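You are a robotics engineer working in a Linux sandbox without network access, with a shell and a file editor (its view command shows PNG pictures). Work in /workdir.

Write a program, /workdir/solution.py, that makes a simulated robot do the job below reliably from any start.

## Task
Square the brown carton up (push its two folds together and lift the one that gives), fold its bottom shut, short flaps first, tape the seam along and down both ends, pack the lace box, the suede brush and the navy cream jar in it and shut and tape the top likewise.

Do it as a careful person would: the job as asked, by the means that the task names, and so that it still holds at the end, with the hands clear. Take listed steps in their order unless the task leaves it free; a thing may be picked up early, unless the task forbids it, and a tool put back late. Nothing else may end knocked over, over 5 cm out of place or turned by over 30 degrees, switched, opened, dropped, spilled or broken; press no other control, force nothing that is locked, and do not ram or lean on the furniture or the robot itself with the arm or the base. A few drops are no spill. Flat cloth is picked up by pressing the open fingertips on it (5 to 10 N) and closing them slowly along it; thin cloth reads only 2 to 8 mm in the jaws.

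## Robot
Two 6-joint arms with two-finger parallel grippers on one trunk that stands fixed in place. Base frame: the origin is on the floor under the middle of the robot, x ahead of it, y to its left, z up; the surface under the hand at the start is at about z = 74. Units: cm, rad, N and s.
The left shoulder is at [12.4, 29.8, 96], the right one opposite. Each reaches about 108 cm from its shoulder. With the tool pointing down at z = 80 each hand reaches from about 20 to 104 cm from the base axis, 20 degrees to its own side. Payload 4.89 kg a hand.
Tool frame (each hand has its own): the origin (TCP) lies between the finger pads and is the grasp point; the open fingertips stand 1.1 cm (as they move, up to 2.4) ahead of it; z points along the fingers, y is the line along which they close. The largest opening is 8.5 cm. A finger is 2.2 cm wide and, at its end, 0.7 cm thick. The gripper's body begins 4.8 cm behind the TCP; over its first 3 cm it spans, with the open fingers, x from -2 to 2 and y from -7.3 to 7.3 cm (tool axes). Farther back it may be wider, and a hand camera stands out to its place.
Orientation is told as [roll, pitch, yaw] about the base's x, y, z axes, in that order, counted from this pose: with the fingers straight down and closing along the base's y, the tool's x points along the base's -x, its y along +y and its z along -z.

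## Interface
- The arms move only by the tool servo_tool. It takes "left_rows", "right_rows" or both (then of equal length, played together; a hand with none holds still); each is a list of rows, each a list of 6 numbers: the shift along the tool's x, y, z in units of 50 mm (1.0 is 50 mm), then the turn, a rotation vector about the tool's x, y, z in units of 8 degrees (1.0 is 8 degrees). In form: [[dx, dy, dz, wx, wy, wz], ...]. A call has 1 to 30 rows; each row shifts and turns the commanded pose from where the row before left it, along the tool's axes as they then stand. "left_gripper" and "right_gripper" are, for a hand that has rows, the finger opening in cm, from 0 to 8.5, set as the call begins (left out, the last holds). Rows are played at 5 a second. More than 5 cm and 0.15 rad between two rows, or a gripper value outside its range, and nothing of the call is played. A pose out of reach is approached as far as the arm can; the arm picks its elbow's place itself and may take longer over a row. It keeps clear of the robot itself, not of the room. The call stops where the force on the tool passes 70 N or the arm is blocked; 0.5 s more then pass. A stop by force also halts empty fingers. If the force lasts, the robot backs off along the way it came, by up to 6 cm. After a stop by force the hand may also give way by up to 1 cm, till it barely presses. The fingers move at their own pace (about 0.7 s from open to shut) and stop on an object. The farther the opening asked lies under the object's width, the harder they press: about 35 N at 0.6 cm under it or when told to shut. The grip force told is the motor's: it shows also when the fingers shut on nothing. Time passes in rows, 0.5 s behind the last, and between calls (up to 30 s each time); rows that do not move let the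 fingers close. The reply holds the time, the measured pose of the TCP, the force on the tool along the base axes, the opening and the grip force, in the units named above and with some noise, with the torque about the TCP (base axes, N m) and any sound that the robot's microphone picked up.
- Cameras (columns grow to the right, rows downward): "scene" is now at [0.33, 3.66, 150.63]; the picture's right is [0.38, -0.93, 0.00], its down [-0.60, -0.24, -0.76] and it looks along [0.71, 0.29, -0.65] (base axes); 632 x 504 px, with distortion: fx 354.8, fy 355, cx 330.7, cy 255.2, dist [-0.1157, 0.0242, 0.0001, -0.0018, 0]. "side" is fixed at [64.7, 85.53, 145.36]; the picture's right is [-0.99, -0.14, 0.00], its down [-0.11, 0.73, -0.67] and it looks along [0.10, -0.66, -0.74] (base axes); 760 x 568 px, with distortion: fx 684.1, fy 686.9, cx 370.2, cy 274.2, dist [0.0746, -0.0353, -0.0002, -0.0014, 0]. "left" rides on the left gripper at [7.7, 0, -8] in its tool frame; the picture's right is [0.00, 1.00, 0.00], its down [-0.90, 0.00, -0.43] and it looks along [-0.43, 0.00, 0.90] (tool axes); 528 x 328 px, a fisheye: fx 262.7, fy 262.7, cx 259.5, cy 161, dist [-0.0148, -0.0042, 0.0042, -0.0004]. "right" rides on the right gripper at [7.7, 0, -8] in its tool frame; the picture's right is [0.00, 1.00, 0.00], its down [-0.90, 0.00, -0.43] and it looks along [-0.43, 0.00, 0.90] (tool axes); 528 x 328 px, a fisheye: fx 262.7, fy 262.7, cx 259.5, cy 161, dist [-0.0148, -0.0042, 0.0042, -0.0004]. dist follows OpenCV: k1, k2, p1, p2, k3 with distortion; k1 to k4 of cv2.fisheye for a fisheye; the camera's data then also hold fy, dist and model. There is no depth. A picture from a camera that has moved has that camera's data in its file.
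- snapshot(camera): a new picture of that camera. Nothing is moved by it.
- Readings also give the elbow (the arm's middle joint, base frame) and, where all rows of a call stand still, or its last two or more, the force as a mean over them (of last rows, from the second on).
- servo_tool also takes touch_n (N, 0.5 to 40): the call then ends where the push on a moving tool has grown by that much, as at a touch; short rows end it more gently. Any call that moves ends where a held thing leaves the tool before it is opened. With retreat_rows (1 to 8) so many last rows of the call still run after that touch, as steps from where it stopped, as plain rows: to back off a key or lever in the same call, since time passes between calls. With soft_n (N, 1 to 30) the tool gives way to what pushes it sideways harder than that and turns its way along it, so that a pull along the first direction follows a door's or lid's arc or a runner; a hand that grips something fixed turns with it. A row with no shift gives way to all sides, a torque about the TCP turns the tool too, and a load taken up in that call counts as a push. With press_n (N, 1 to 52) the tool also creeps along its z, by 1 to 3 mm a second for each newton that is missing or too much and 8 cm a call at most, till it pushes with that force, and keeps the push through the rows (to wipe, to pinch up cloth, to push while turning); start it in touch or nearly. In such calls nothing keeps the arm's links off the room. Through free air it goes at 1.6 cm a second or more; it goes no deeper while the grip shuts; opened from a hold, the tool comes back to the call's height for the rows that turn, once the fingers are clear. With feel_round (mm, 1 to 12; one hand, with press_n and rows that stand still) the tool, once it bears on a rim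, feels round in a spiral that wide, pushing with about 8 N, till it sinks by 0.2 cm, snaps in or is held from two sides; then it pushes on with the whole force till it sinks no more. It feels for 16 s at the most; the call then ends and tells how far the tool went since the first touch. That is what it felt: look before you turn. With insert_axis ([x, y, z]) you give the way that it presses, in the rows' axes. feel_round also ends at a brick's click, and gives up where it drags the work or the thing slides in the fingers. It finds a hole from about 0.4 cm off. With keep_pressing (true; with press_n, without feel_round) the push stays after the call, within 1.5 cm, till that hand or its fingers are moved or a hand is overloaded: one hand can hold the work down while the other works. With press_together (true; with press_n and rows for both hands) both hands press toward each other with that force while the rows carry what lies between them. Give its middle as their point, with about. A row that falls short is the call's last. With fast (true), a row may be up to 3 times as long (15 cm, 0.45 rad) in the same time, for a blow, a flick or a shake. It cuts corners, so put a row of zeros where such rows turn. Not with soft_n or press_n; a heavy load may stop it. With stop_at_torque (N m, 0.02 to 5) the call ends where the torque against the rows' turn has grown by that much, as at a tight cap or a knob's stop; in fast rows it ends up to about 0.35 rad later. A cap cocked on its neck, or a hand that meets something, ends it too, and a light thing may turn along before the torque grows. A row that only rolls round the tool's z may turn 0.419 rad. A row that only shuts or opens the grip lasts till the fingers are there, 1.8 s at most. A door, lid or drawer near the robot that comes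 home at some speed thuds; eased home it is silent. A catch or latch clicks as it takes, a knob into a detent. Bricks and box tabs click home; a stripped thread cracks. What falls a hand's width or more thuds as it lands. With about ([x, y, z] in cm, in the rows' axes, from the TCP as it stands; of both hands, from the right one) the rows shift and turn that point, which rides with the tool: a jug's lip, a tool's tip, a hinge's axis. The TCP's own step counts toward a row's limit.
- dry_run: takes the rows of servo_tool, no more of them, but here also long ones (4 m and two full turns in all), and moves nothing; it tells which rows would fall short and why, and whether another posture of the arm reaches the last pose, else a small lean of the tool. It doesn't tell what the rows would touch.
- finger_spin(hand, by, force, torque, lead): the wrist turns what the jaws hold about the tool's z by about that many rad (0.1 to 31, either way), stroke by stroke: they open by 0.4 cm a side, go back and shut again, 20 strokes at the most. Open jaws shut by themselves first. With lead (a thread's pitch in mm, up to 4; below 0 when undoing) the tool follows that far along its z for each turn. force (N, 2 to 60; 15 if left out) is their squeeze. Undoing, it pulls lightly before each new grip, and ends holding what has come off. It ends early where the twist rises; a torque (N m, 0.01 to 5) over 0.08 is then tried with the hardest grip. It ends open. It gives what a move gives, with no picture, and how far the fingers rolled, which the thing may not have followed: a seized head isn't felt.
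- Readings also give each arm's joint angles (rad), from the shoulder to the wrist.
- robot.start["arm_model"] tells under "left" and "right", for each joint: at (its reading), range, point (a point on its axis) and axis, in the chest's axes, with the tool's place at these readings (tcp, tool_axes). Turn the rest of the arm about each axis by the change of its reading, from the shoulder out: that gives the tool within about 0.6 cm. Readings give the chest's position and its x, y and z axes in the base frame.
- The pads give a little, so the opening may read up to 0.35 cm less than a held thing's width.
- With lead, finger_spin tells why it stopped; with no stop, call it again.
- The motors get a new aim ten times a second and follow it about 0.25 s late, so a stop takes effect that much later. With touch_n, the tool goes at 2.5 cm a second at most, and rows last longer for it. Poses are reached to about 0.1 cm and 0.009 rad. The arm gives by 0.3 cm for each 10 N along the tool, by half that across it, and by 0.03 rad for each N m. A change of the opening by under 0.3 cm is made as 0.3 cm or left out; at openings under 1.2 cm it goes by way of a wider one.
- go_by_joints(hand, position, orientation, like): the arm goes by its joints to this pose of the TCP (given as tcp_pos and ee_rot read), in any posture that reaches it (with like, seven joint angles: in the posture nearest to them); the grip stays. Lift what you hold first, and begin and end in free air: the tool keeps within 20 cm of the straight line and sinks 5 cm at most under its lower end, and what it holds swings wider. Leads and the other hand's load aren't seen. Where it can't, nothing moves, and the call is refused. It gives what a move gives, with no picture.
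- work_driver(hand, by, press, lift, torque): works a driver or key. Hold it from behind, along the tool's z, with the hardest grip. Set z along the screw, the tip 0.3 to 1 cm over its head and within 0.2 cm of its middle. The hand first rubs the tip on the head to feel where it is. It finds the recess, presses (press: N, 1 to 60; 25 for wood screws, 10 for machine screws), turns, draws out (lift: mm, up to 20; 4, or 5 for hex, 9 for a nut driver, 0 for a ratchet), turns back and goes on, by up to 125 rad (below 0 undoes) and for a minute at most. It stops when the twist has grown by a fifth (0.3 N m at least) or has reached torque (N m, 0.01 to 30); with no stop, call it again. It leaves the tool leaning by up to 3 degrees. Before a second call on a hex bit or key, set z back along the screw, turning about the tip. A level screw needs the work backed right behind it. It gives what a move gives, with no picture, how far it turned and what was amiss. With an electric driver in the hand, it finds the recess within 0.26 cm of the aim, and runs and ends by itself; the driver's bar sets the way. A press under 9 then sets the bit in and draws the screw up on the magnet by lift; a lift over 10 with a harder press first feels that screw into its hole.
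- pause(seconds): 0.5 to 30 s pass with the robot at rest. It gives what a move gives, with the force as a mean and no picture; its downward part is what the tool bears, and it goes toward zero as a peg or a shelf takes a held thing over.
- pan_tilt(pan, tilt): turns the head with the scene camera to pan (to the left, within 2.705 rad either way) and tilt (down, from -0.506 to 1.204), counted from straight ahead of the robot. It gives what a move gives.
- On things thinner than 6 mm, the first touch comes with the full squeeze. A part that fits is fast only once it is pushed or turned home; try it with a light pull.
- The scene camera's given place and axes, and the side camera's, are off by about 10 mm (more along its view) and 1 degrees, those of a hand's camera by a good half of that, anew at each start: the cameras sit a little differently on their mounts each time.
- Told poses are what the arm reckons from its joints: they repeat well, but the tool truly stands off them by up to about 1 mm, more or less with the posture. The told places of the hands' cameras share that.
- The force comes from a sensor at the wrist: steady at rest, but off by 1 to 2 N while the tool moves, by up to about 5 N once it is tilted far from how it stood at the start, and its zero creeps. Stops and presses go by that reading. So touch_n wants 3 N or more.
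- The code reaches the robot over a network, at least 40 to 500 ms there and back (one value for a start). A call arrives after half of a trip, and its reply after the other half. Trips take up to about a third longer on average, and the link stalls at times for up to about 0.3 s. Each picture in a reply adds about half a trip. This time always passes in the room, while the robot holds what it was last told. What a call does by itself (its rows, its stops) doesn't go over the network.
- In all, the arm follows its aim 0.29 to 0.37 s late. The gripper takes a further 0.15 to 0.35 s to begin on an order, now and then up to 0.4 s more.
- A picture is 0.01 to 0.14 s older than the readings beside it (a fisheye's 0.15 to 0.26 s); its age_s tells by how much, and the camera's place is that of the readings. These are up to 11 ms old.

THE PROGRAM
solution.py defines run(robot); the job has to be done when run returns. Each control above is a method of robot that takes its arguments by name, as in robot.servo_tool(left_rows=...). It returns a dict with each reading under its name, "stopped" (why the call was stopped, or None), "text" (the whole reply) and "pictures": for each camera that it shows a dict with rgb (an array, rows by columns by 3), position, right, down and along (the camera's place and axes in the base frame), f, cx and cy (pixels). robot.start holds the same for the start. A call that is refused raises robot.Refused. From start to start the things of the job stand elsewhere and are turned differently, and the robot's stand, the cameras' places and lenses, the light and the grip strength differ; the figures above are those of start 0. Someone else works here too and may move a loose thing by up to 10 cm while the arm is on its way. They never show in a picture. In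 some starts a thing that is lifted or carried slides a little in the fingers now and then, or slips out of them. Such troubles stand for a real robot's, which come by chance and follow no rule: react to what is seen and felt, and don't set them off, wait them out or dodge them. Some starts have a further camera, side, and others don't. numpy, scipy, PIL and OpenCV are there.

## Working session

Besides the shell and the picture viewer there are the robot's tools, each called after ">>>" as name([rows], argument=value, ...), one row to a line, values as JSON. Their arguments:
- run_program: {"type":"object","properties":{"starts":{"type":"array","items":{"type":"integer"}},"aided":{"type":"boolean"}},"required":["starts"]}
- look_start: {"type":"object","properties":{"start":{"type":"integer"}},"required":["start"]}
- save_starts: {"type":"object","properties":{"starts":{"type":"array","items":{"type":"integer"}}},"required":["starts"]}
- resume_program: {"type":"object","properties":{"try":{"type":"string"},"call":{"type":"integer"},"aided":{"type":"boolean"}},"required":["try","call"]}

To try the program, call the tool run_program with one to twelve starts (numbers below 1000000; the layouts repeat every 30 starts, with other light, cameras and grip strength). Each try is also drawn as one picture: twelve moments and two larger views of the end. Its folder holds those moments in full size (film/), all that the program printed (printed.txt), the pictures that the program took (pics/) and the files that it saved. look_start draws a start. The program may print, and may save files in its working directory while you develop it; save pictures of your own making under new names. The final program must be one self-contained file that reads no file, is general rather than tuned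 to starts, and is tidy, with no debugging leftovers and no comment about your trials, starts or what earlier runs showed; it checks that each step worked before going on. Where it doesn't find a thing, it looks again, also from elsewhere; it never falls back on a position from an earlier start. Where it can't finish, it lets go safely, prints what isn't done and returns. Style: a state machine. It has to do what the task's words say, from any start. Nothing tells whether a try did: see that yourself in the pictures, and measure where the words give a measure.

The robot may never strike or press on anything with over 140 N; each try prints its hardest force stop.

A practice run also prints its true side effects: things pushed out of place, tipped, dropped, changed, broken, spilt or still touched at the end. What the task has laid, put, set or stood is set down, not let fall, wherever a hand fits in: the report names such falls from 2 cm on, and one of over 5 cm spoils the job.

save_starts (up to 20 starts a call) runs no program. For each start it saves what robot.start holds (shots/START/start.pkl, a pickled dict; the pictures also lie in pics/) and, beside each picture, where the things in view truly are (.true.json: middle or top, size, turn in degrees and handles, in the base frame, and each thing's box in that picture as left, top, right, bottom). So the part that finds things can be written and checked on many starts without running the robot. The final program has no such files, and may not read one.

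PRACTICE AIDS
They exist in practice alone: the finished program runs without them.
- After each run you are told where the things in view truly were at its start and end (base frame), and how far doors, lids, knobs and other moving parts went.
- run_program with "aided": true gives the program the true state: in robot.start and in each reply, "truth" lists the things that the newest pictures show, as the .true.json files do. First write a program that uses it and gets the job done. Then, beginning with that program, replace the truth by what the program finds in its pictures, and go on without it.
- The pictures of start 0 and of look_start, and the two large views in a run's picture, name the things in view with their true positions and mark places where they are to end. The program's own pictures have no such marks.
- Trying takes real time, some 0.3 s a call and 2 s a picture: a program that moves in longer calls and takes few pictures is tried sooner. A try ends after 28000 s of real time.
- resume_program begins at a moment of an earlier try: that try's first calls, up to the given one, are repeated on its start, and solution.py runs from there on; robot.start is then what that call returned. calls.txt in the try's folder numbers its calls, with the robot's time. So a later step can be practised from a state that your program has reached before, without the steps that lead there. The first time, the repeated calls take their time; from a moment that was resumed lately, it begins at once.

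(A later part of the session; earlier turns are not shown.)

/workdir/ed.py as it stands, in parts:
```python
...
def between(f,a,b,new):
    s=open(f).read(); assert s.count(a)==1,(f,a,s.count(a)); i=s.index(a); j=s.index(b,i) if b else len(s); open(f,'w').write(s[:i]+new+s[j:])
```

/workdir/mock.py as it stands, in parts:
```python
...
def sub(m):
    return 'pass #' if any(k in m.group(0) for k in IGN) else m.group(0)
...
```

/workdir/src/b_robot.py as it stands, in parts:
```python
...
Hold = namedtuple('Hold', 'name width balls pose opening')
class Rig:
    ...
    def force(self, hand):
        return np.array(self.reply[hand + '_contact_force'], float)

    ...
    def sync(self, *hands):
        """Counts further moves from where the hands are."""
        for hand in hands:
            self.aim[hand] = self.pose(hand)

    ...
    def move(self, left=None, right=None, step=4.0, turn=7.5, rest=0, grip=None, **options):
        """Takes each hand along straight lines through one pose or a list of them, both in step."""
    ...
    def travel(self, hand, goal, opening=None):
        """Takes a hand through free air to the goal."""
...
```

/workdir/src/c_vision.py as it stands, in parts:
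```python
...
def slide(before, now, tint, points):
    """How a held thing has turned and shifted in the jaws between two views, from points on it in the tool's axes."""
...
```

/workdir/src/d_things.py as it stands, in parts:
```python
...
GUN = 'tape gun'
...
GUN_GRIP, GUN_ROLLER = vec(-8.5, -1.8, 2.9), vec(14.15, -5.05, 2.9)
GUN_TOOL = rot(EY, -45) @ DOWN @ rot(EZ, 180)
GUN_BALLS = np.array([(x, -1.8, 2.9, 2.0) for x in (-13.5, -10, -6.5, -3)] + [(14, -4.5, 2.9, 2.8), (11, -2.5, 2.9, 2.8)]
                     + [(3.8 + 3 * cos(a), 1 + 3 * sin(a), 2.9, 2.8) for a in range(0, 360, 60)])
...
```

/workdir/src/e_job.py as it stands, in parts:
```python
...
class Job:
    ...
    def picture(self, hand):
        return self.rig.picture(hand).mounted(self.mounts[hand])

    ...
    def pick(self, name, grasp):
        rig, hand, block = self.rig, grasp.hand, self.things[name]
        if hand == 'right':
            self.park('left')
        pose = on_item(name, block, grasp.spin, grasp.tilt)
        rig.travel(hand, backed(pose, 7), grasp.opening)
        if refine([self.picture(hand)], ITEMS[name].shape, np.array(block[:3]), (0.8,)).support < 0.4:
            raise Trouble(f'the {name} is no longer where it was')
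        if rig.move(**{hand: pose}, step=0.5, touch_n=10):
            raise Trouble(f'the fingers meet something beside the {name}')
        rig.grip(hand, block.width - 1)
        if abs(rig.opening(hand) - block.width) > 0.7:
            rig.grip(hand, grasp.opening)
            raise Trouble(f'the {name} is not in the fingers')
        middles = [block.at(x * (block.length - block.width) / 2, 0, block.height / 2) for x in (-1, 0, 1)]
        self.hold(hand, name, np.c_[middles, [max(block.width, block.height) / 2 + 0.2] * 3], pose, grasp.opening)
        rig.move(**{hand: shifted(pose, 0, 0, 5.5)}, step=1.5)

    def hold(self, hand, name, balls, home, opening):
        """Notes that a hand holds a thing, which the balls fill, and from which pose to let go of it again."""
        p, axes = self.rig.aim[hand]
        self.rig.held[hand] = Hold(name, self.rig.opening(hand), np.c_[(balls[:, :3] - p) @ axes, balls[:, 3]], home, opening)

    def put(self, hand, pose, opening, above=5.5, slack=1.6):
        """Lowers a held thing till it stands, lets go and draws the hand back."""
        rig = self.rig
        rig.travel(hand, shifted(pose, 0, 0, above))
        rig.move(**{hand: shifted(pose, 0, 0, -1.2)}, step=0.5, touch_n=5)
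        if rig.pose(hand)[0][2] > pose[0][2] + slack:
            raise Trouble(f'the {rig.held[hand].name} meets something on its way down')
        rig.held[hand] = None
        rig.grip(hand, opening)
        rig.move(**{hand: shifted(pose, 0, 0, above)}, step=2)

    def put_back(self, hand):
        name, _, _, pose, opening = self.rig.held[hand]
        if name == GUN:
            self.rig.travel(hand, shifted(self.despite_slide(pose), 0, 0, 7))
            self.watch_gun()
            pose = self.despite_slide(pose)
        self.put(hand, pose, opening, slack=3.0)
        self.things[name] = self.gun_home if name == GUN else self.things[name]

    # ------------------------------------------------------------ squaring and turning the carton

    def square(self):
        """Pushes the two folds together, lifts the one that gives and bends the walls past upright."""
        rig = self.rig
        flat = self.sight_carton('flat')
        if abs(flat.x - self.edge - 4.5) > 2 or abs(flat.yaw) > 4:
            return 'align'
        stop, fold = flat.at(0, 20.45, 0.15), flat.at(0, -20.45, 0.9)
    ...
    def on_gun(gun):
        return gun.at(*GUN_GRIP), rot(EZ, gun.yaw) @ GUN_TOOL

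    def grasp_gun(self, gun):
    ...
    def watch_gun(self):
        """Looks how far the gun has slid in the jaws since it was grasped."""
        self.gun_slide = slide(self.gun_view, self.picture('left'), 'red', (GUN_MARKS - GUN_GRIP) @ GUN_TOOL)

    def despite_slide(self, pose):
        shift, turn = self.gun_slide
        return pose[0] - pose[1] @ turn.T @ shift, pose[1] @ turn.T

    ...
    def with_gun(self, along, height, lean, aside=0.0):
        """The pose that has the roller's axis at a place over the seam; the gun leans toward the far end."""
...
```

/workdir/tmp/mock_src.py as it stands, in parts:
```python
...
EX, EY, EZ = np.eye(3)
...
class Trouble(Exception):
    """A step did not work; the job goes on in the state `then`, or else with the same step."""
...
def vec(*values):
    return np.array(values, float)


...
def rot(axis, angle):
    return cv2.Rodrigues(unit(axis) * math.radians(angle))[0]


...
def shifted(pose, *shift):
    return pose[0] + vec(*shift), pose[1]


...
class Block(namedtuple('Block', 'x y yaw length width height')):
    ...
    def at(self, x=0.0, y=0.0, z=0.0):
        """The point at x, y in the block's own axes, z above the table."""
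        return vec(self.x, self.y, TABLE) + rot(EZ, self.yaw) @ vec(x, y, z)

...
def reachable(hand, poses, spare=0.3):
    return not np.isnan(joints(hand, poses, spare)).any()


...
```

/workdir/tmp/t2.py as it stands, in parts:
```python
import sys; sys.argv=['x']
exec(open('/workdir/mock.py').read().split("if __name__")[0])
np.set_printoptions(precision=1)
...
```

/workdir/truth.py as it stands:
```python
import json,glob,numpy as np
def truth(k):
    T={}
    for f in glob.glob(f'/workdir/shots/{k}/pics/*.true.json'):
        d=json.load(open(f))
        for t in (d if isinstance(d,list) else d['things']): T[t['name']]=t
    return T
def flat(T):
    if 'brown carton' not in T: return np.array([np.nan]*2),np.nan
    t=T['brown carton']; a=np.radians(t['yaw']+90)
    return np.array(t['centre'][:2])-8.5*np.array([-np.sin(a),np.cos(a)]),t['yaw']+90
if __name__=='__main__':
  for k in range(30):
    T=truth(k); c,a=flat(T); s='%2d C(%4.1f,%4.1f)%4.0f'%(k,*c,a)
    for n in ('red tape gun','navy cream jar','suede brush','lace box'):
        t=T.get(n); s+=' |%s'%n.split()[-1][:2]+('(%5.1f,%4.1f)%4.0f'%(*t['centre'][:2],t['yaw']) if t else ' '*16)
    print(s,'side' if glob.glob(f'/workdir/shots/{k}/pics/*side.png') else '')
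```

```bash
cd /workdir && sed -n 345,700p src/e_job.py; cat src/dev.py
```

```text
                    one_jaw(fold + shift + (0, 16.9 - 16.2 * cos(angle), 15.3 * sin(angle)), 25 + angle / 4.5))

        left, right = map(list, zip(*map(raised, range(5, 61, 5))))
        hinge = vec(flat.x, self.station[1] - 12, TABLE + 0.3)

        def bent(angle, deeper=0.0):
            return shifted(on_corner(hinge, angle, 90 - angle / 2, min(30, angle / 2 - 32)), 0, 0, -deeper)

        rig.move(left=left + [raised(80)[0]], step=1,
                 right=right + [on_corner(hinge, 82, 47, 10, 0.2), *map(bent, (88, 94, 100, 105))], rest=3)
        self.set_carton('squared', flat.x, self.station[1])
        rig.press('right', -EZ, 16, 2.5, zero)
        deeper = (bent(105)[0] - rig.aim['right'][0])[2]
        rig.move(left=[shifted(rig.aim['left'], 0, 3, 1.5), shifted(rig.aim['left'], -6, 16, 20)])
        rig.move(right=[bent(angle, deeper * (127 - angle) / 22) for angle in (110, 115, 120, 124)], step=1.5)
        stopped = rig.move(right=[bent(angle) for angle in range(127, 151, 4)], step=0.4, touch_n=15)
        rig.move(right=[bent(angle) for angle in range(132, 91, -5)], step=1.5)
        rig.move(right=[shifted(rig.aim['right'], 0, -2, 1.5), shifted(rig.aim['right'], -3, -10, 6)], step=1.5)
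        self.sight_carton('squared', 'flat')
        if not stopped or self.stance != 'squared':
            raise Trouble('the carton has not opened', 'square' if self.stance == 'flat' else 'stand')
        self.done.add('square the carton up')
        return 'stand'

    def tip(self, after, x):
        """Takes the carton by its ends between both hands and turns its near side up."""
        rig, carton = self.rig, self.carton
        start, end = carton.at(STANCES[self.stance][3], 0, STANCES[self.stance][4]), vec(x, self.station[1], TABLE + STANCES[after][4])
        offset = vec(0, 0, 0) if self.stance == 'bottom shut' else vec(-0.5, 0, 1.0)

        def hands(angle, gap, lift):
            part = angle / 90
            middle = start + (end - start) * part
            middle[2] = TABLE + lift + (start[2] - TABLE) * cos(angle) + (end[2] - TABLE) * sin(angle)
            turn = rot(EZ, carton.yaw * (1 - part)) @ rot(EY, angle)
            return {hand: two_fingers(hand, middle + turn @ (offset + (0, side * (12.3 + gap), 0)), 32, turn @ rot(EY, -70))
                    for hand, side in SIDE.items()}

        for hand, pose in hands(0, 5, 3).items():
            rig.travel(hand, pose, 6)
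        rig.move(**hands(0, 3.5, 0), rest=3)
        zero = {hand: rig.force(hand) for hand in SIDE}

        def squeeze():
            return sum((rig.force(hand) - zero[hand])[1] * side for hand, side in SIDE.items()) / 2

        gap = -0.2
        rig.move(**hands(0, gap, 0), step=0.6, rest=3)
        while squeeze() < 8 and gap > -1.2:
            gap -= max(0.1, (10 - squeeze()) * 0.035)
            rig.move(**hands(0, gap, 0), rest=3)
        if squeeze() < 8:
            rig.move(**hands(0, 4, 0))
            raise Trouble('the carton is not between the hands')
        way = [hands(angle, gap, 1.5) for angle in range(0, 91, 6)]
        rig.move(**{hand: [poses[hand] for poses in way] for hand in SIDE}, step=2.2, rest=3)
        rig.move(**hands(90, gap, -1.2), step=0.3, touch_n=4)
        rig.move(**{hand: [shifted(rig.aim[hand], 0, side * out, up) for out, up in ((1.5, 0), (5, 2))]
                    for hand, side in SIDE.items()}, step=1)
        self.set_carton(after, x - STANCES[after][3], self.station[1])

    def stand(self):
        """Stands the squared carton on its top flaps."""
        self.sight_carton('squared', 'bottom open')
        if self.stance == 'squared':
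            self.tip('bottom open', self.station[0])
        return 'short_flaps'

    def lay_over(self):
        """First half of turning the carton upright."""
        self.sight_carton('bottom shut')
        self.tip('on its side', self.edge + 7)
        return 'set_upright'

    def set_upright(self):
        self.sight_carton('on its side')
        self.tip('top open', self.station[0])
        self.end = 'top'
        return 'pack'

    # ------------------------------------------------------------ flaps

    def rim(self):
        return STANCES[self.end + ' open'][4] + HALF_WALL

    def short_flaps(self):
        """Bends both short flaps far in, so that they spring back to lie flat."""
        rig = self.rig
        carton = self.sight_carton(self.end + ' open')
        turn = rot(EZ, carton.yaw)

        def pose(hand, angle):
            side = SIDE[hand]
            axes = (turn @ rot(EY, -18 * (hand == 'right')) @ rot(EX, -side * np.interp(angle, [100, 150, 175], [25, 14, 4]))
                    @ rot(EZ, -side * 90) @ DOWN)
            return on_flap(carton.at(2, side * 12.1, self.rim() - 0.4), -side * turn @ EY, angle,
                           np.interp(angle, [90, 150], [5.5, 4.5]), axes)

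        for hand in SIDE:
            rig.travel(hand, shifted(pose(hand, -30), 0, SIDE[hand], 2), 0)
        deepest = 152 if self.end in self.creased else 165
        self.creased.add(self.end)
        rig.move(**{hand: [pose(hand, angle) for angle in np.linspace(-15, deepest, 20)] for hand in SIDE}, step=1.5, rest=3)
        behind = max(np.linalg.norm(rig.pose(hand)[0] - rig.aim[hand][0]) for hand in SIDE)
        rig.move(**{hand: [pose(hand, 145), pose(hand, 125), pose(hand, 100), shifted(pose(hand, 80), 0, 0, 3),
                           shifted(pose(hand, 80), -3, 9 * side, 6)] for hand, side in SIDE.items()}, step=2)
        if behind > 1.2:
            raise Trouble('a short flap does not fold in')
        return 'long_flaps'

    def long_flaps(self):
        """Folds both long flaps down and leaves the right hand holding them."""
        rig = self.rig
        self.park('right')
        carton = self.sight_carton(self.end + ' half shut', self.end + ' shut')
        turn, rim = rot(EZ, carton.yaw), self.rim()
        self.set_carton(self.end + ' half shut', *carton[:3])

        def hands(angle):
            return {'left': on_flap(carton.at(8.7, 1, rim), -turn @ EX, angle, 6.5, turn @ FOLDING),
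                    'right': on_flap(carton.at(-8.7, 1, rim), turn @ EX, angle, 6.5, turn @ HOLDING)}

        def sweep(*angles):
            return {hand: [hands(angle)[hand] for angle in np.linspace(*angles)] for hand in SIDE}

        rig.travel('right', shifted(hands(-20)['right'], -2, -2, 2), 0)
        rig.travel('left', shifted(hands(-20)['left'], 1, 8, 4), 0)
        rig.move(**hands(-20), step=2, rest=3)
        zero = {hand: rig.force(hand) for hand in SIDE}
        if rig.move(**sweep(-15, 65, 11), step=0.5, touch_n=17):
            rig.move(**{hand: shifted(rig.aim[hand], 2.5 * side, 0, 0) for hand, side in SIDE.items()}, step=1)
            raise Trouble('the long flaps jam', 'short_flaps')
        rig.move(**sweep(72, 88, 3), step=1, rest=2)
        rig.move(right=[fingertip(carton.at(x, y, rim + 0.8), turn @ HOLDING) for x, y in ((-1, 1), (1.8, 1.5))],
                 left=shifted(hands(90)['left'], *(4 * turn @ EY)), step=1.2, rest=3)
        rig.press('right', -EZ, 12, 2.5, zero['right'])
        self.set_carton(self.end + ' shut', *carton[:3])
        self.holding_flaps = True
        rig.move(left=[shifted(rig.aim['left'], 0, 3, 4), shifted(rig.aim['left'], -2, 12, 8)])
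        rig.grip('left', 8.5)
        return 'take_gun'

    def release_flaps(self):
        rig = self.rig
        if self.holding_flaps:
            self.holding_flaps = False
            rig.move(right=[shifted(rig.aim['right'], 0, 0, 3), shifted(rig.aim['right'], -8, -8, 8)], step=2)

    # ------------------------------------------------------------ tape

    @staticmethod
    def on_gun(gun):
        return gun.at(*GUN_GRIP), rot(EZ, gun.yaw) @ GUN_TOOL

    def grasp_gun(self, gun):
        rig = self.rig
        pose = self.on_gun(gun)
        rig.travel('left', shifted(pose, -2, 0, 8), 6)
        fit = refine([self.picture('left')], GUN_SHAPE, np.array(gun[:3]), (0.8, 0.5))
        if fit.support < 0.4 or math.dist(fit[:2], gun[:2]) > 1:
            raise Trouble('the tape gun is no longer where it was')
        if rig.move(left=[shifted(pose, 0, 0, 4), pose], step=0.5, touch_n=10):
            raise Trouble('the fingers meet something beside the handle of the tape gun')
        rig.grip('left', 0)
        if abs(rig.opening('left') - 2.2) > 0.5:
            rig.grip('left', 6)
            raise Trouble('the tape gun is not in the fingers')
        self.gun_home = self.gun_home or gun
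        self.hold('left', GUN, np.c_[[gun.at(*ball[:3]) for ball in GUN_BALLS], GUN_BALLS[:, 3]], self.on_gun(self.gun_home), 6)
        self.gun_view, self.gun_slide = self.picture('left'), (np.zeros(3), np.eye(3))
        rig.move(left=shifted(pose, 0, 0, 6), step=1.5)

    def watch_gun(self):
        """Looks how far the gun has slid in the jaws since it was grasped."""
        self.gun_slide = slide(self.gun_view, self.picture('left'), 'red', (GUN_MARKS - GUN_GRIP) @ GUN_TOOL)

    def despite_slide(self, pose):
        shift, turn = self.gun_slide
        return pose[0] - pose[1] @ turn.T @ shift, pose[1] @ turn.T

    def take_gun(self):
        self.sight_carton(self.end + ' shut')
        self.grasp_gun(self.find(GUN))
        return 'tape'

    def with_gun(self, along, height, lean, aside=0.0):
        """The pose that has the roller's axis at a place over the seam; the gun leans toward the far end."""
        carton = self.carton
        turn = rot(EZ, carton.yaw)
        nose, flank = turn @ vec(0, -sin(lean), -cos(lean)), -turn @ EX
        axes = np.column_stack([nose, np.cross(flank, nose), flank])
        roller = carton.at(aside, along, carton.height + height)
        return self.despite_slide((roller - axes @ (GUN_ROLLER - GUN_GRIP), axes @ GUN_TOOL))

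    def tape(self):
        """Rolls one strip up the right end, along the seam and down the left end, and cuts it."""
        rig, carton = self.rig, self.carton
        seam = rot(EZ, carton.yaw) @ EY
        zeros = {}
        rig.travel('left', self.with_gun(12, 8, 55, 7))
        for along, lean in ((12, 55), (0, 25), (-12, 5)):
            rig.move(left=self.with_gun(along, 7, lean, 7), step=3, rest=4)
            zeros[lean] = rig.force('left')
        self.picture('left')
        rig.move(left=[self.with_gun(-16, 5, -8, 5), self.with_gun(-17.5, 2, -18), self.with_gun(-15.5, -5.5, -20)], step=2.5, rest=4)
        zeros[-20] = rig.force('left')
        rig.sync('left')

        def roll(direction, stops, reach):
            """Presses the roller on and rolls it through the stops; returns how far off the surface was."""
            depth = 0.0
            for along, height, lean in stops:
                pose = self.with_gun(along, height, lean)
                rig.move(left=shifted(pose, *(depth * direction)), step=1.2, turn=3, rest=3)
                zero = [np.interp(lean, sorted(zeros), [zeros[key][axis] for key in sorted(zeros)]) for axis in range(3)]
                rig.press('left', direction, 7, reach, np.array(zero))
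                depth = (rig.aim['left'][0] - pose[0]) @ direction

        rig.heard.clear()
        roll(seam, [(-14.2, height, -20) for height in (-5.5, -3, -0.2)], 3.5)
        rig.move(left=[self.with_gun(*stop) for stop in ((-12.9, 1.2, -18), (-12.3, 2.1, -12), (-11.3, 2.1, 0))], step=1, turn=3)
        roll(-EZ, [(-11, 1.5, 5), (-9, 1.5, 12)], 3)
        if not any('rip' in sound for sound in rig.heard):
            raise Trouble('no tape comes off the roll')
        zero = rig.force('right') - (0, 0, 12)
        axes = rig.aim['right'][1]
        rig.move(right=[shifted(rig.aim['right'], -1, -0.5, 1.8), fingertip(carton.at(-5.5, 0, carton.height + 1), axes),
                        fingertip(carton.at(-5.5, 0, carton.height), axes)], step=2, rest=3)
        rig.press('right', -EZ, 12, 3, zero)
        roll(-EZ, [(along, 1.0, np.interp(along, [-11, -4, 11.3], [5, 25, 55])) for along in (-9, -4, 1, 6, 11.3)], 3)
        rig.move(left=[self.with_gun(*stop, 55) for stop in ((12.2, 1.1), (13.3, 0.9), (14, 0.1))], step=1)
        roll(-seam, [(14, -0.8, 55), (14, -3, 55), (14, -5.5, 55)], 3.5)
        depth = rig.aim['left'][0] - self.with_gun(14, -5.5, 55)[0]
        for lean in (47, 43, 40, 37):
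            if not any('snap' in sound for sound in rig.heard):
                rig.move(left=shifted(self.with_gun(14, -5.5, lean), *depth), turn=2, rest=3)
        rig.move(left=[self.with_gun(16, -5.5, 42), self.with_gun(19, -2, 38)], step=1.5)
        self.picture('left')
        return 'return_gun'

    def return_gun(self):
        """Lays the gun back and sees that it lies as it did."""
        if self.rig.held['left']:
            self.put_back('left')
        gun, home = self.find(GUN), self.gun_home
        if math.dist(gun[:2], home[:2]) > 2.5 or abs(gun.yaw - home.yaw) > 12:
            self.grasp_gun(gun)
            return 'return_gun'
        self.gun_home = None
        return 'inspect'

    def inspect(self):
        """Checks that the flaps stay shut and that the strip lies along the seam and down both ends."""
        self.release_flaps()
        carton = self.sight_carton(self.end + ' shut')
        views = [self.view]
        for hand, side in SIDE.items():
            views.append(self.look(hand, carton.at(0, 9 * side, carton.height), 27, 90 * side + carton.yaw, 42))
            self.park(hand)
        parts = [('seam', views, [carton.at(x, y, carton.height) for x in (-0.9, 0.9) for y in np.arange(-11.5, 11.6, 0.5)])]
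        parts += [(hand + ' end', [view], [carton.at(0, 12.3 * side, carton.height - down) for down in np.arange(0.5, 3.6, 0.25)])
                  for (hand, side), view in zip(SIDE.items(), views[1:])]
        for part, sights, points in parts:
            taped = np.max([np.prod(view.sample(view.likeness('orange'), np.array(points)), axis=0) for view in sights], axis=0)
            if np.mean(taped > 0.35) < 0.85:
                raise Trouble(f'there is no tape on the {part}', 'long_flaps')
        self.done |= {f'fold the {self.end} shut', f'tape the {self.end}'}
        return 'lay_over' if self.end == 'bottom' else 'finish'

    # ------------------------------------------------------------ packing

    def pack(self):
        """Sets the next item down in the carton."""
        self.park('right')
        name = next((name for name in ITEMS if 'pack the ' + name not in self.done), None)
        carton = self.sight_carton('top open')
        if name is None:
            return 'short_flaps'
        item = ITEMS[name]
        grasps = self.packing_grasps(name, self.find(name), carton)
        if not grasps:
            if self.relocate(name) or self.pull(name):
                return 'pack'
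            raise Trouble(f'there is no way to take the {name}')
        self.pick(name, grasps[0])
        slot = Block(*carton.at(*item.slot)[:2], carton.yaw, *item.size)
        self.put('left', shifted(on_item(name, slot, item.spin, item.tilt), 0, 0, 0.6), item.size[1] + 0.9, 21)
        del self.things[name]
        self.rig.grip('left', 8.5)
        self.done.add('pack the ' + name)
        return 'pack'

    def finish(self):
        """Lets go of everything and takes both hands away."""
        self.release_flaps()
        for hand in SIDE:
            if self.rig.held[hand]:
                self.put_back(hand)
            self.park(hand)

    # ------------------------------------------------------------ when something goes wrong

    def recover(self):
        """Lifts the hands clear, but for one that holds the flaps, and puts back what they still hold."""
        rig = self.rig
        for hand in filter(rig.lost, SIDE):
            name, rig.held[hand] = rig.held[hand].name, None
            x, y, _ = rig.pose(hand)[0] + (12 * (name == GUN), 0, 0)
            self.things[name] = self.things[name]._replace(x=x, y=y)
        for hand in ['left'] if self.holding_flaps else SIDE:
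            rig.sync(hand)
            for _ in range(8):
                loose = self.obstacles()[len(self.furniture):]
                if not loose or rig.clearance(hand, joints(hand, [rig.aim[hand]], None), rig.balls(hand), loose)[0] > 1.5:
                    break
                rig.move(**{hand: shifted(rig.aim[hand], 0, 0, 3)}, step=1.5)
        for hand in SIDE:
            if rig.held[hand]:
                self.put_back(hand)


Grasp = namedtuple('Grasp', 'hand spin tilt opening')
STEPS = ['square the carton up', 'fold the bottom shut', 'tape the bottom', *('pack the ' + name for name in ITEMS),
         'fold the top shut', 'tape the top']
AFTER_TROUBLE = {'tape': 'return_gun'}
MOST_TROUBLES, MOST_VISITS = 6, 16


def work(job, state):
    """Runs the states, with a recovery after each trouble, till the job is done or has to be given up."""
    troubles, troubled = Counter(), False
    while state:
        job.visits[state] += 1
        try:
            if troubled:
                job.recover()
            troubled, state = False, getattr(job, state)()
        except Trouble as trouble:
            print(f'{state}: {trouble}')
            troubles[state] += 1
            troubled, state = True, trouble.then or AFTER_TROUBLE.get(state, state)
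        if state and (troubles[state] >= MOST_TROUBLES or job.visits[state] >= MOST_VISITS):
            state = None if state == 'finish' else 'finish'
    missing = [step for step in STEPS if step not in job.done]
    print('Not done: ' + ', '.join(missing) if missing else 'All done.')


def run(robot):
    work(Job(robot), 'survey')


# ================= dev hooks
import builtins, pickle, os, sys, json, time, traceback
_LOG = open('log.txt', 'w'); _TR = open('trace.txt', 'w')
def print(*a):
    builtins.print(*a, file=_LOG); _LOG.flush(); builtins.print('##', *a, file=_TR); _TR.flush()
def note(*a):
    builtins.print('   #', *a, file=_TR); _TR.flush()
np.set_printoptions(precision=2, suppress=True, linewidth=200)
STATES = globals().get('STATES') or 'survey align gather square stand short_flaps long_flaps take_gun tape return_gun inspect lay_over set_upright pack finish'.split()
CFG = json.load(open('/workdir/tmp/cfg.json'))
def _f(v, n=1): return '(' + ','.join('%.*f' % (n, x) for x in v) + ')'
class Spy:
    def __init__(s, robot, n=0):
        s.r = robot; s.start = robot.start; s.Refused = robot.Refused; s.n = n; s.last = robot.start; s.truth = {}; s.shots = open('shots.pkl', 'wb'); s.state = ''
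    def brief(s):
        out = []
        for k, t in s.truth.items():
            if 'now' in t: out.append(''.join(w[0] for w in k.split()[2:]) + '%.0f' % t['now'])
        return ' '.join(sorted(out))
    def __getattr__(s, name):
        f = getattr(s.r, name)
        def call(**kw):
            st = [fr for fr in traceback.extract_stack()[:-1] if fr.name not in ('play', 'move', 'work', 'run', 'wrapped') and 'solution' in fr.filename]
            who = '>'.join('%s:%d' % (fr.name, fr.lineno) for fr in st[-3:])
            rep = f(**kw); s.n += 1
            tr = rep.get('truth')
            if tr:
                if isinstance(tr, dict): tr = tr.get('things', tr)
                for t in tr: s.truth[t['name']] = t
            if name == 'snapshot':
                h = kw['camera']; p = dict(rep['pictures'][h]); p['rgb'] = cv2.imencode('.png', np.asarray(p['rgb']))[1]
                pickle.dump(dict(pic=p, hand=h, n=s.n, truth=tr, state=s.state, who=who, **({'p': s.last[h + '_tcp_pos'], 'rot': s.last[h + '_ee_rot'], 'o': s.last[h + '_opening']} if h in SIDE else {})), s.shots); s.shots.flush()
                builtins.print(s.n, who, 'PIC', h, s.brief(), *['%s%s%.0f/%s' % (t['name'].split()[-1], _f(t.get('centre', t.get('top'))), t['yaw'], t.get('tilt', '')) for t in tr or [] if t['name'] in (*ITEMS, 'red tape gun', 'brown carton inside')], file=_TR)
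            else:
                s.last = rep
                hs = [h for h in SIDE if h + '_rows' in kw]
                txt = ' '.join('%s%s F%s o%.1f' % (h[0].upper(), _f(rep[h + '_tcp_pos']), _f(rep[h + '_contact_force']), rep[h + '_opening']) for h in hs)
                extra = [l for l in rep['text'].split('\n') if 'heard' in l or 'as far as' in l or 'left the' in l]
                builtins.print(s.n, 't%.0f' % rep.get('clock', 0), who, len(kw.get(hs[0] + '_rows')) if hs else name, txt, ('STOP ' + str(rep['stopped'])[:70]) if rep['stopped'] else '', *extra, file=_TR)
            _TR.flush()
            return rep
        return call
def _dump(job, state, spy):
    d = {k: v for k, v in job.__dict__.items() if k not in ('rig', 'view', 'gun_view') and not callable(v)}
    def plain(v):
        if isinstance(v, Block): return ('Block', tuple(v))
        if isinstance(v, dict) and not isinstance(v, Counter): return {k: plain(x) for k, x in v.items()}
        if isinstance(v, list): return [plain(x) for x in v]
        if isinstance(v, tuple) and hasattr(v, '_fields'): return (type(v).__name__, tuple(v))
        return v
    pickle.dump((state, plain(d), job.rig.aim, plain(job.rig.held), {k: v for k, v in spy.last.items() if k not in ('pictures', 'truth')}), open('job_%d.pkl' % spy.n, 'wb'))
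def _load(v):
    if isinstance(v, tuple) and len(v) == 2 and isinstance(v[0], str) and v[0] in globals() and isinstance(v[1], tuple): return globals()[v[0]](*v[1])
    if isinstance(v, dict) and not isinstance(v, Counter): return {k: _load(x) for k, x in v.items()}
    if isinstance(v, list): return [_load(x) for x in v]
    return v
class _Stop(Exception): pass
def run(robot):
    resumed = bool(CFG['try']) and robot.start['clock'] > 0
    spy = Spy(robot, CFG['call'] if resumed else 0)
    state = 'survey'
    if resumed:
        state, d, aim, load, last = pickle.load(open('/workdir/runs/%s/job_%d.pkl' % (CFG['try'], CFG['call']), 'rb'))
        spy.start = spy.last = last
    job = Job(spy)
    if resumed:
        job.__dict__.update(_load(d)); job.rig.held = _load(load); job.rig.aim = aim; state = CFG.get('state') or state
    for name in STATES:
        def wrapped(fn=getattr(job, name), name=name):
            _dump(job, name, spy); spy.state = name
            print('[%d t%.0f cpu%.0f] %s' % (spy.n, spy.last.get('clock', 0), time.process_time(), name), job.stance, _f(job.carton[:3]) if job.carton else '', spy.brief())
            if name + ':' + job.end == CFG.get('stop') or name == CFG.get('stop'): raise _Stop
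            return fn()
        setattr(job, name, wrapped)
    try:
        work(job, state)
    except _Stop:
        pass
    except Exception:
        print(traceback.format_exc())
    print('[%d t%.0f] end' % (spy.n, spy.last.get('clock', 0)), spy.brief())
```

```bash
cd /workdir && cat ed.py && cat mock.py && ls runs | tail -20 && ls runs/033_start1 | head -30
```

```text
A,B,C,D,J=('/workdir/src/'+n+'.py' for n in ('a_geometry','b_robot','c_vision','d_things','e_job'))
def sub(f,a,b):
    s=open(f).read(); assert s.count(a)==1,(f,a,s.count(a)); open(f,'w').write(s.replace(a,b))
def between(f,a,b,new):
    s=open(f).read(); assert s.count(a)==1,(f,a,s.count(a)); i=s.index(a); j=s.index(b,i) if b else len(s); open(f,'w').write(s[:i]+new+s[j:])
# kinematic mock: python3 mock.py [layouts] [stop state]
import sys,re,time,traceback,pickle
src=''.join(open(f'/workdir/src/{f}.py').read() for f in ('a_geometry','b_robot','c_vision','d_things','e_job'))
IGN=['not between','has not opened','not in the fingers','no longer where','no tape comes','meets something on its way','no tape on']
def sub(m):
    return 'pass #' if any(k in m.group(0) for k in IGN) else m.group(0)
src=re.sub(r"raise Trouble\(.*",sub,src).replace('while squeeze() < 8 and','while False and').replace('if squeeze() < 8:','if False:')
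open('/workdir/tmp/mock_src.py','w').write(src)
exec(compile(src,'/workdir/tmp/mock_src.py','exec'))
np.set_printoptions(precision=1,suppress=True,linewidth=170)
import truth as TR
class Mock:
    class Refused(Exception): pass
    def __init__(s):
        s.p={'left':(vec(44.5,46.9,100.7),DOWN),'right':(vec(60,-8,98.6),DOWN)}; s.o=dict(left=8.5,right=8.5); s.start=s.reply(); s.n=0; s.rows=0; s.warn={}
    def reply(s):
        r=dict(text='',stopped=None)
        for h in SIDE:
            r[h+'_tcp_pos']=s.p[h][0]; r[h+'_ee_rot']=Rotation.from_matrix(s.p[h][1]@DOWN.T).as_euler('xyz'); r[h+'_contact_force']=[0,0,0]; r[h+'_opening']=s.o[h]
        return r
    def w(s,what,val):
        who='>'.join('%s:%d'%(f.name,f.lineno) for f in traceback.extract_stack() if 'mock_src' in f.filename and f.name not in('work','play','move'))
        k=(what,s.job.end,who); s.warn[k]=min(s.warn.get(k,99),round(float(val),1))
    def servo_tool(s,**kw):
        s.n+=1; n=max(len(kw.get(h+'_rows',[])) for h in SIDE); s.rows+=n
        for h in SIDE: s.o[h]=kw.get(h+'_gripper',s.o[h])
        for i in range(n):
            for h in SIDE:
                if h+'_rows' in kw:
                    r=np.array(kw[h+'_rows'][i]); p,R=s.p[h]
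                    if np.linalg.norm(r[:3])>1 or np.linalg.norm(r[3:])*8>8.59: s.w('long row',0)
                    s.p[h]=p+R@r[:3]*5,R@Rotation.from_rotvec(r[3:]*8,degrees=True).as_matrix()
                    if not reachable(h,[s.p[h]],0):
                        q=joints(h,[s.p[h]],None)[0]; s.w('reach %s %s'%(h,'spin' if abs(q[5])>3.02 else 'roll' if abs(q[4])>1.37 else 'elbow' if q[2]>2.7 else 'span'),0)
            B={h:arm_balls(h,joints(h,[s.p[h]],None),s.job.rig.balls(h,s.o[h])) for h in SIDE}
            d=(np.linalg.norm(B['left'][0][0][:,None]-B['right'][0][0],axis=-1)-B['left'][1][:,None]-B['right'][1]).min()
            if d<1: s.w('arms',d)
            for h in SIDE:
                if h+'_rows' not in kw: continue
                c,r=B[h][0][0],B[h][1]
                for j,b in enumerate(s.job.furniture):
                    d=(b.distance(c)-r).min()
                    if d<(0.3 if j<4 else 4): s.w('furn%d '%j+h,d)
                for nm,b in s.job.things.items():
                    if nm in [x.name for x in s.job.rig.held.values() if x]: continue
                    d=min((x.distance(c)-r).min() for x in (gun_blocks(b) if nm==GUN else [b]))
                    if d<0.2 and not any(f.name in('pick','put','pull','grasp_gun') for f in traceback.extract_stack()): s.w(nm+' '+h,d)
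                big=r>1.9
                d=(region(s.job.edge,200,-90,90,0).distance(c[big])-r[big]).min()
                if d<0.3 and not s.job.rig.held[h]: s.w('table '+h,d)
                if s.job.carton is not None:
                    d=(s.job.carton.distance(c[r>3])-r[r>3]).min()
                    if d<0.3: s.w('carton '+h,d)
        return s.reply()
class FV:
    def likeness(s,t): return 0
    def sample(s,a,p): return np.ones(len(p)),np.ones(len(p),bool)

def layout(k):
    T=TR.truth(k); c,a=TR.flat(T)
    if np.isnan(a): c,a=(82,28),0
    return T,c,a
def make(k,E,mat=None,gun=None):
    T,c,a=layout(k); m=Mock(); job=m.job=Job(m)
    mat=1 if mat is None else mat
    job.edge=edge=E
    job.furniture=surroundings(E,mat)
    job.set_carton('flat',*c,a)
    for n in ITEMS: job.things[n]=Block(*T[n]['centre'][:2],T[n]['yaw'],*ITEMS[n].size)
    g=T.get('red tape gun'); job.things[GUN]=Block(*(g['centre'][:2] if g else gun or (E+24,max(58,c[1]+30.5))),g['yaw'] if g else 10,30.7,12.5,5.8)
    job.station=work_place(E,mat)
    job.picture=lambda h:FV()
    def sight(*st):
        job.look('left',job.carton.at(z=STANCES[st[0]][2]),28+8*(st[0]=='flat'),180,0,job.carton.yaw + vec(-20, 0, 20, 160, 200)); job.view=FV(); return job.carton
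    job.sight_carton=sight
    def find(n):
        b=job.things[n]; job.look('left',b.at(-4*(n==GUN),0,b.height),32 if n==GUN else 25,180,0); return b
    job.find=find
    return m,job
Rig.lost=lambda s,h:False
def refine(v,s,p,*a): return Fit(*p,1)
Rig.press=lambda s,h,d,f,r,zero=None: np.zeros(3)
def edge_of(k):
    T=TR.truth(k)
    return T
if __name__=='__main__':
    ks=[int(x) for x in sys.argv[1].split(',')] if sys.argv[1]!='all' else range(30)
    stop=sys.argv[2] if len(sys.argv)>2 else None
    ES=pickle.load(open('/workdir/tmp/edges.pkl','rb'))
    for k in ks:
        E,mat=ES[k]; m,job=make(k,E,mat); t=time.time(); state='align'; seq=[]
        for nm in ('relocate','pull'):
            def wr(n,f=getattr(job,nm),nm=nm):
                t0=time.time(); r=f(n); seq.append('%s(%s)%s%s[%.0fs]'%(nm[:3],n.split()[-1],'' if r else '-',np.array(job.things[n][:3]) if r else '',time.time()-t0)); return r
            setattr(job,nm,wr)
        try:
            while state and state!=stop and len(seq)<40:
                if state not in('gather',) : seq.append(state[:3])
                state=getattr(job,state)()
        except Trouble as e: seq.append('TROUBLE '+str(e))
        print(k,'E',E,'st',job.station,' '.join(seq),'calls',m.n,'rows',m.rows,'%.0fs'%(time.time()-t))
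        for key,v in m.warn.items(): print('     ',*key,v)
023_start8
024_start3
025_start3
026_start3
027_start3
028_start3
029_start0
029_start1
029_start2
029_start7
030_start0
031_start1
031_start7
032_start2
033_start1
033_start4
033_start5
033_start6
034_start1
034_start5
calls.txt
film
film.png
log.txt
pics
printed.txt
shots.pkl
solution.py
trace.txt
```

```bash
cd /workdir && python3 - <<'EOF'
from ed import *
between(J, "    def hold(self, hand, name, balls, home, opening):", "    def put(self", "")
sub(J, """        middles = [block.at(x * (block.length - block.width) / 2, 0, block.height / 2) for x in (-1, 0, 1)]
        self.hold(hand, name, np.c_[middles, [max(block.width, block.height) / 2 + 0.2] * 3], pose, grasp.opening)
""", """        middles = [block.at(x * (block.length - block.width) / 2, 0, block.height / 2) - pose[0] for x in (-1, 0, 1)]
        balls = np.c_[middles @ pose[1], [max(block.width, block.height) / 2 + 0.2] * 3]
        rig.held[hand] = Hold(name, rig.opening(hand), balls, pose, grasp.opening)
""")
between(J, "    def put_back(self, hand):", "    # ------------------------------------------------------------ squaring", '''    def put_back(self, hand):
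        name, _, _, pose, opening = self.rig.held[hand]
        if name == GUN:
            self.rig.travel(hand, shifted(self.on_gun(self.gun_home, vec(0, 0, 0)), 0, 0, 7))
            self.watch_gun()
            pose, self.things[GUN] = self.on_gun(self.gun_home, vec(0, 0, 0)), self.gun_home
        self.put(hand, pose, opening, slack=math.inf)

''')
between(J, "    @staticmethod\n    def on_gun(gun):", "    def grasp_gun(self, gun):", '''    def on_gun(self, gun, pivot):
        """The pose that holds the lying gun, turned about a point of it if the wrist's range asks for that."""
        for turn in range(25):
            axes = rot(EZ, gun.yaw - turn)
            pose = self.despite_slide((gun.at(*pivot) + axes @ (GUN_GRIP - pivot), axes @ GUN_TOOL))
            if reachable('left', [pose, shifted(pose, -2, 0, 8)]):
                return pose
        raise Trouble('the handle of the tape gun is out of reach')

''')
sub(J, """        pose = self.on_gun(gun)
        rig.travel('left', shifted(pose, -2, 0, 8), 6)
""", """        self.gun_slide = np.zeros(3), np.eye(3)
        pose = self.on_gun(gun, GUN_GRIP)
        rig.travel('left', shifted(pose, -2, 0, 8), 6)
""")
between(J, "        self.hold('left', GUN,", "    def watch_gun(self):", """        balls = np.c_[(GUN_BALLS[:, :3] - GUN_GRIP) @ GUN_TOOL, GUN_BALLS[:, 3]]
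        rig.held['left'] = Hold(GUN, rig.opening('left'), balls, pose, 6)
        rig.move(left=shifted(pose, 0, 0, 0.6), rest=2)
        self.gun_view = self.picture('left')
        rig.move(left=shifted(pose, 0, 0, 7), step=1.5)

""")
sub(J, """        rig.travel('left', self.with_gun(12, 8, 55, 7))
        for along""", """        rig.travel('left', self.with_gun(12, 8, 55, 7))
        self.watch_gun()
        for along""")
sub(J, """        self.picture('left')
        rig.move(left=[self.with_gun(-16, 5, -8, 5), self.with_gun(-17.5, 2, -18), self.with_gun(-15.5, -5.5, -20)], step=2.5, rest=4)
        zeros[-20] = rig.force('left')
        rig.sync('left')
""", """        rig.move(left=[self.with_gun(-16, 5, -8, 5), self.with_gun(-17.5, 2, -18), self.with_gun(-15.5, -5.5, -20)], step=2.5, rest=4)
        zeros[-20] = rig.force('left')
        rig.sync('left')
        self.watch_gun()
""")
sub(J, """        self.picture('left')
        return 'return_gun'
""", """        return 'return_gun'
""")
sub(J, "abs(gun.yaw - home.yaw) > 12:", "abs(gun.yaw - home.yaw) > 20:")
sub(J, "AFTER_TROUBLE = {'tape': 'return_gun'}", "AFTER_TROUBLE = {'tape': 'take_gun'}")
EOF
python3 - <<'EOF'
import re
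s=open('/workdir/mock.py').read()
s=s.replace("Rig.lost=lambda s,h:False","Rig.lost=lambda s,h:False\nimport os\nSL=float(os.environ.get('SL',0))\ndef slide(*a): return np.zeros(3),rot(EY,SL+1e-9)")
open('/workdir/mock.py','w').write(s)
EOF
for sl in 0 13 -13; do echo SL $sl; SL=$sl python3 mock.py 0,1,2,5 lay_over 2>&1 | grep -v carton | cut -c1-200; done
```

```text
SL 0
0 E 58.7 st [69.2 32. ] ali ali rel(jar)[85.2 14.   0. ][1s] rel(box)-[0s] pul(box)[90.  20.6 95. ][0s] squ sta sho lon tak tap ret ins calls 114 rows 1181 5s
      tape gun left bottom square:1017 -0.7
      tape gun left bottom square:1019 -0.7
      tape gun left bottom square:1036 -0.6
1 E 63.7 st [74.2 27.7] ali ali rel(jar)[70.7 -2.   0. ][1s] rel(box)-[0s] pul(box)[91.6  6.3 54. ][0s] rel(box)[88.7 10.  90. ][0s] squ sta sho lon tak tap ret ins calls 125 rows 1233 6s
      furn5 left bottom return_gun:1279>put_back:999>travel:326 4.0
2 E 63.7 st [74.2 27.7] ali ali rel(jar)[70.7 -2.   0. ][1s] rel(brush)[82.7  0.   0. ][0s] rel(box)-[0s] pul(box)[ 90.9   4.9 -88. ][0s] rel(box)[88.7 10.  90. ][1s] squ sta sho lon tak tap ret ins c
      furn5 left bottom return_gun:1279>put_back:999>travel:326 3.8
5 E 63.7 st [74.2 27.7] ali ali rel(jar)[70.7 -2.   0. ][1s] rel(box)[91.7 16.  30. ][2s] squ sta sho lon tak tap ret ins calls 120 rows 1262 7s
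      furn5 left bottom return_gun:1279>put_back:999>travel:326 3.8
SL 13
0 E 58.7 st [69.2 32. ] ali ali rel(jar)[85.2 14.   0. ][1s] rel(box)-[0s] pul(box)[90.  20.6 95. ][0s] squ sta sho lon tak tap ret ins calls 114 rows 1186 5s
      tape gun left bottom square:1017 -0.7
      tape gun left bottom square:1019 -0.7
      tape gun left bottom square:1036 -0.6
      arms bottom tape:1240 -0.8
      arms bottom tape:1256>roll:1250 -0.7
1 E 63.7 st [74.2 27.7] ali ali rel(jar)[70.7 -2.   0. ][1s] rel(box)-[0s] pul(box)[91.6  6.3 54. ][0s] rel(box)[88.7 10.  90. ][1s] squ sta sho lon tak tap ret ins calls 124 rows 1224 5s
      arms bottom tape:1240 -1.4
      arms bottom tape:1256>roll:1250 -1.3
2 E 63.7 st [74.2 27.7] ali ali rel(jar)[70.7 -2.   0. ][1s] rel(brush)[82.7  0.   0. ][0s] rel(box)-[0s] pul(box)[ 90.9   4.9 -88. ][0s] rel(box)[88.7 10.  90. ][1s] squ sta sho lon tak tap ret ins c
      arms bottom tape:1240 -1.4
      arms bottom tape:1256>roll:1250 -1.3
5 E 63.7 st [74.2 27.7] ali ali rel(jar)[70.7 -2.   0. ][1s] rel(box)[91.7 16.  30. ][2s] squ sta sho lon tak tap ret ins calls 119 rows 1253 6s
      arms bottom tape:1240 -1.4
      arms bottom tape:1256>roll:1250 -1.3
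SL -13
0 E 58.7 st [69.2 32. ] ali ali rel(jar)[85.2 14.   0. ][1s] rel(box)-[0s] pul(box)[90.  20.6 95. ][0s] squ sta sho lon tak tap ret ins calls 114 rows 1186 6s
      tape gun left bottom square:1017 -0.7
      tape gun left bottom square:1019 -0.7
      tape gun left bottom square:1036 -0.6
      arms bottom tape:1258>roll:1250 -0.1
      arms bottom tape:1263 0.1
      arms bottom tape:1266>roll:1250 -3.1
1 E 63.7 st [74.2 27.7] ali ali rel(jar)[70.7 -2.   0. ][1s] rel(box)-[0s] pul(box)[91.6  6.3 54. ][0s] rel(box)[88.7 10.  90. ][0s] squ sta sho lon tak tap ret ins calls 125 rows 1231 5s
      arms bottom tape:1258>roll:1250 -0.1
      arms bottom tape:1263 0.1
      arms bottom tape:1266>roll:1250 -3.1
2 E 63.7 st [74.2 27.7] ali ali rel(jar)[70.7 -2.   0. ][1s] rel(brush)[82.7  0.   0. ][0s] rel(box)-[0s] pul(box)[ 90.9   4.9 -88. ][0s] rel(box)[88.7 10.  90. ][1s] squ sta sho lon tak tap ret ins c
      arms bottom tape:1258>roll:1250 -0.1
      arms bottom tape:1263 0.1
      arms bottom tape:1266>roll:1250 -3.1
5 E 63.7 st [74.2 27.7] ali ali rel(jar)[70.7 -2.   0. ][1s] rel(box)[91.7 16.  30. ][2s] squ sta sho lon tak tap ret ins calls 120 rows 1260 6s
      arms bottom tape:1258>roll:1250 -0.1
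      arms bottom tape:1263 0.1
      arms bottom tape:1266>roll:1250 -3.1
```

```bash
cd /workdir && for sl in -4 -7 -9 5; do echo SL $sl; SL=$sl python3 mock.py 0,1 lay_over 2>&1 | grep  arms | cut -c1-200; done; grep -n "slide\|SL" runs/034_start1/log.txt | head -30; cat runs/034_start1/log.txt | head -40; cat runs/034_start5/log.txt | head -40
```

```text
SL -4
      arms bottom tape:1258>roll:1250 0.6
      arms bottom tape:1266>roll:1250 0.1
      arms bottom tape:1258>roll:1250 0.6
      arms bottom tape:1266>roll:1250 0.1
SL -7
      arms bottom tape:1258>roll:1250 0.3
      arms bottom tape:1263 0.7
      arms bottom tape:1266>roll:1250 -1.0
      arms bottom tape:1258>roll:1250 0.3
      arms bottom tape:1263 0.7
      arms bottom tape:1266>roll:1250 -1.0
SL -9
      arms bottom tape:1258>roll:1250 0.1
      arms bottom tape:1263 0.5
      arms bottom tape:1266>roll:1250 -1.8
      arms bottom tape:1258>roll:1250 0.1
      arms bottom tape:1263 0.5
      arms bottom tape:1266>roll:1250 -1.8
SL 5
18 t49
   gun (87.3,57.3,9.8)
    30 a rel (5.79,-1.60,6.06) yaw -89.0 tilt 90 est (0.06,0.00,0.05) -0.5
    33 b rel (5.84,-1.64,6.00) yaw -90.0 tilt 90 est (0.10,0.00,0.05) -1.2
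40 t114
   gun (87.3,57.2,9.6)
    52 a rel (5.71,-1.54,6.21) yaw -80.0 tilt 91 est (0.08,0.00,0.10) -1.3
    55 b rel (5.78,-1.63,6.11) yaw -90.0 tilt 90 est (0.09,0.00,0.03) -1.3
61 t171
   gun (87.3,57.3,9.7)
    73 a rel (5.35,-1.57,6.36) yaw -59.0 tilt 93 est (-0.05,0.00,0.04) -4.7
    76 b rel (5.39,-1.68,6.26) yaw -92.0 tilt 89 est (-0.01,0.00,0.03) -4.7
82 t227
   gun (87.3,57.3,9.7)
    94 a rel (5.84,-1.54,6.21) yaw -86.0 tilt 90 est (0.12,0.00,0.11) -1.3
    97 b rel (5.84,-1.63,6.08) yaw -91.0 tilt 90 est (0.10,0.00,0.04) -1.1
103 t283
   gun (87.4,57.3,9.6)
    115 a rel (4.07,-1.59,7.49) yaw -26.0 tilt 101 est (-0.14,0.00,0.11) -13.3
    118 b rel (4.20,-1.66,7.41) yaw -93.0 tilt 88 est (-0.08,0.00,0.10) -13.6
   TROUBLE the left hand cannot reach [79. 54. 83.] 120 (79.2,54.0,84.1)
   TROUBLE2 the left hand cannot reach [79. 54. 84.]
18 t45
   gun (88.6,59.5,12.7)
    30 a rel (5.97,-1.65,6.06) yaw -87.0 tilt 90 est (0.03,0.00,0.02) -0.0
    33 b rel (6.01,-1.64,6.01) yaw -89.0 tilt 90 est (0.09,0.00,0.01) -0.7
40 t108
   gun (88.6,59.4,12.8)
    52 a rel (6.00,-1.64,6.03) yaw -88.0 tilt 90 est (0.03,0.00,0.03) -0.6
    55 b rel (6.08,-1.61,5.97) yaw -90.0 tilt 90 est (0.08,0.00,0.03) -1.3
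61 t162
   gun (88.8,59.4,12.5)
    73 a rel (6.05,-1.72,5.99) yaw -93.0 tilt 90 est (0.05,0.00,0.02) -0.3
    76 b rel (6.04,-1.69,5.94) yaw -91.0 tilt 90 est (0.05,0.00,-0.02) -0.4
83 t218
   gun (88.5,59.5,12.6)
    95 a rel (6.05,-1.71,6.14) yaw -91.0 tilt 90 est (0.01,0.00,-0.01) 0.3
    98 b rel (6.00,-1.73,6.07) yaw -89.0 tilt 90 est (0.02,0.00,-0.01) -0.4
104 t271
   gun (88.8,59.4,12.0)
    116 a rel (6.08,-1.62,5.99) yaw -94.0 tilt 90 est (0.04,0.00,0.02) -0.2
    119 b rel (6.03,-1.64,5.98) yaw -91.0 tilt 90 est (0.09,0.00,0.02) -0.9
   TROUBLE the left hand cannot reach [81. 56. 83.] 122 (80.7,55.8,83.8)
   TROUBLE2 the left hand cannot reach [81. 56. 84.]
```

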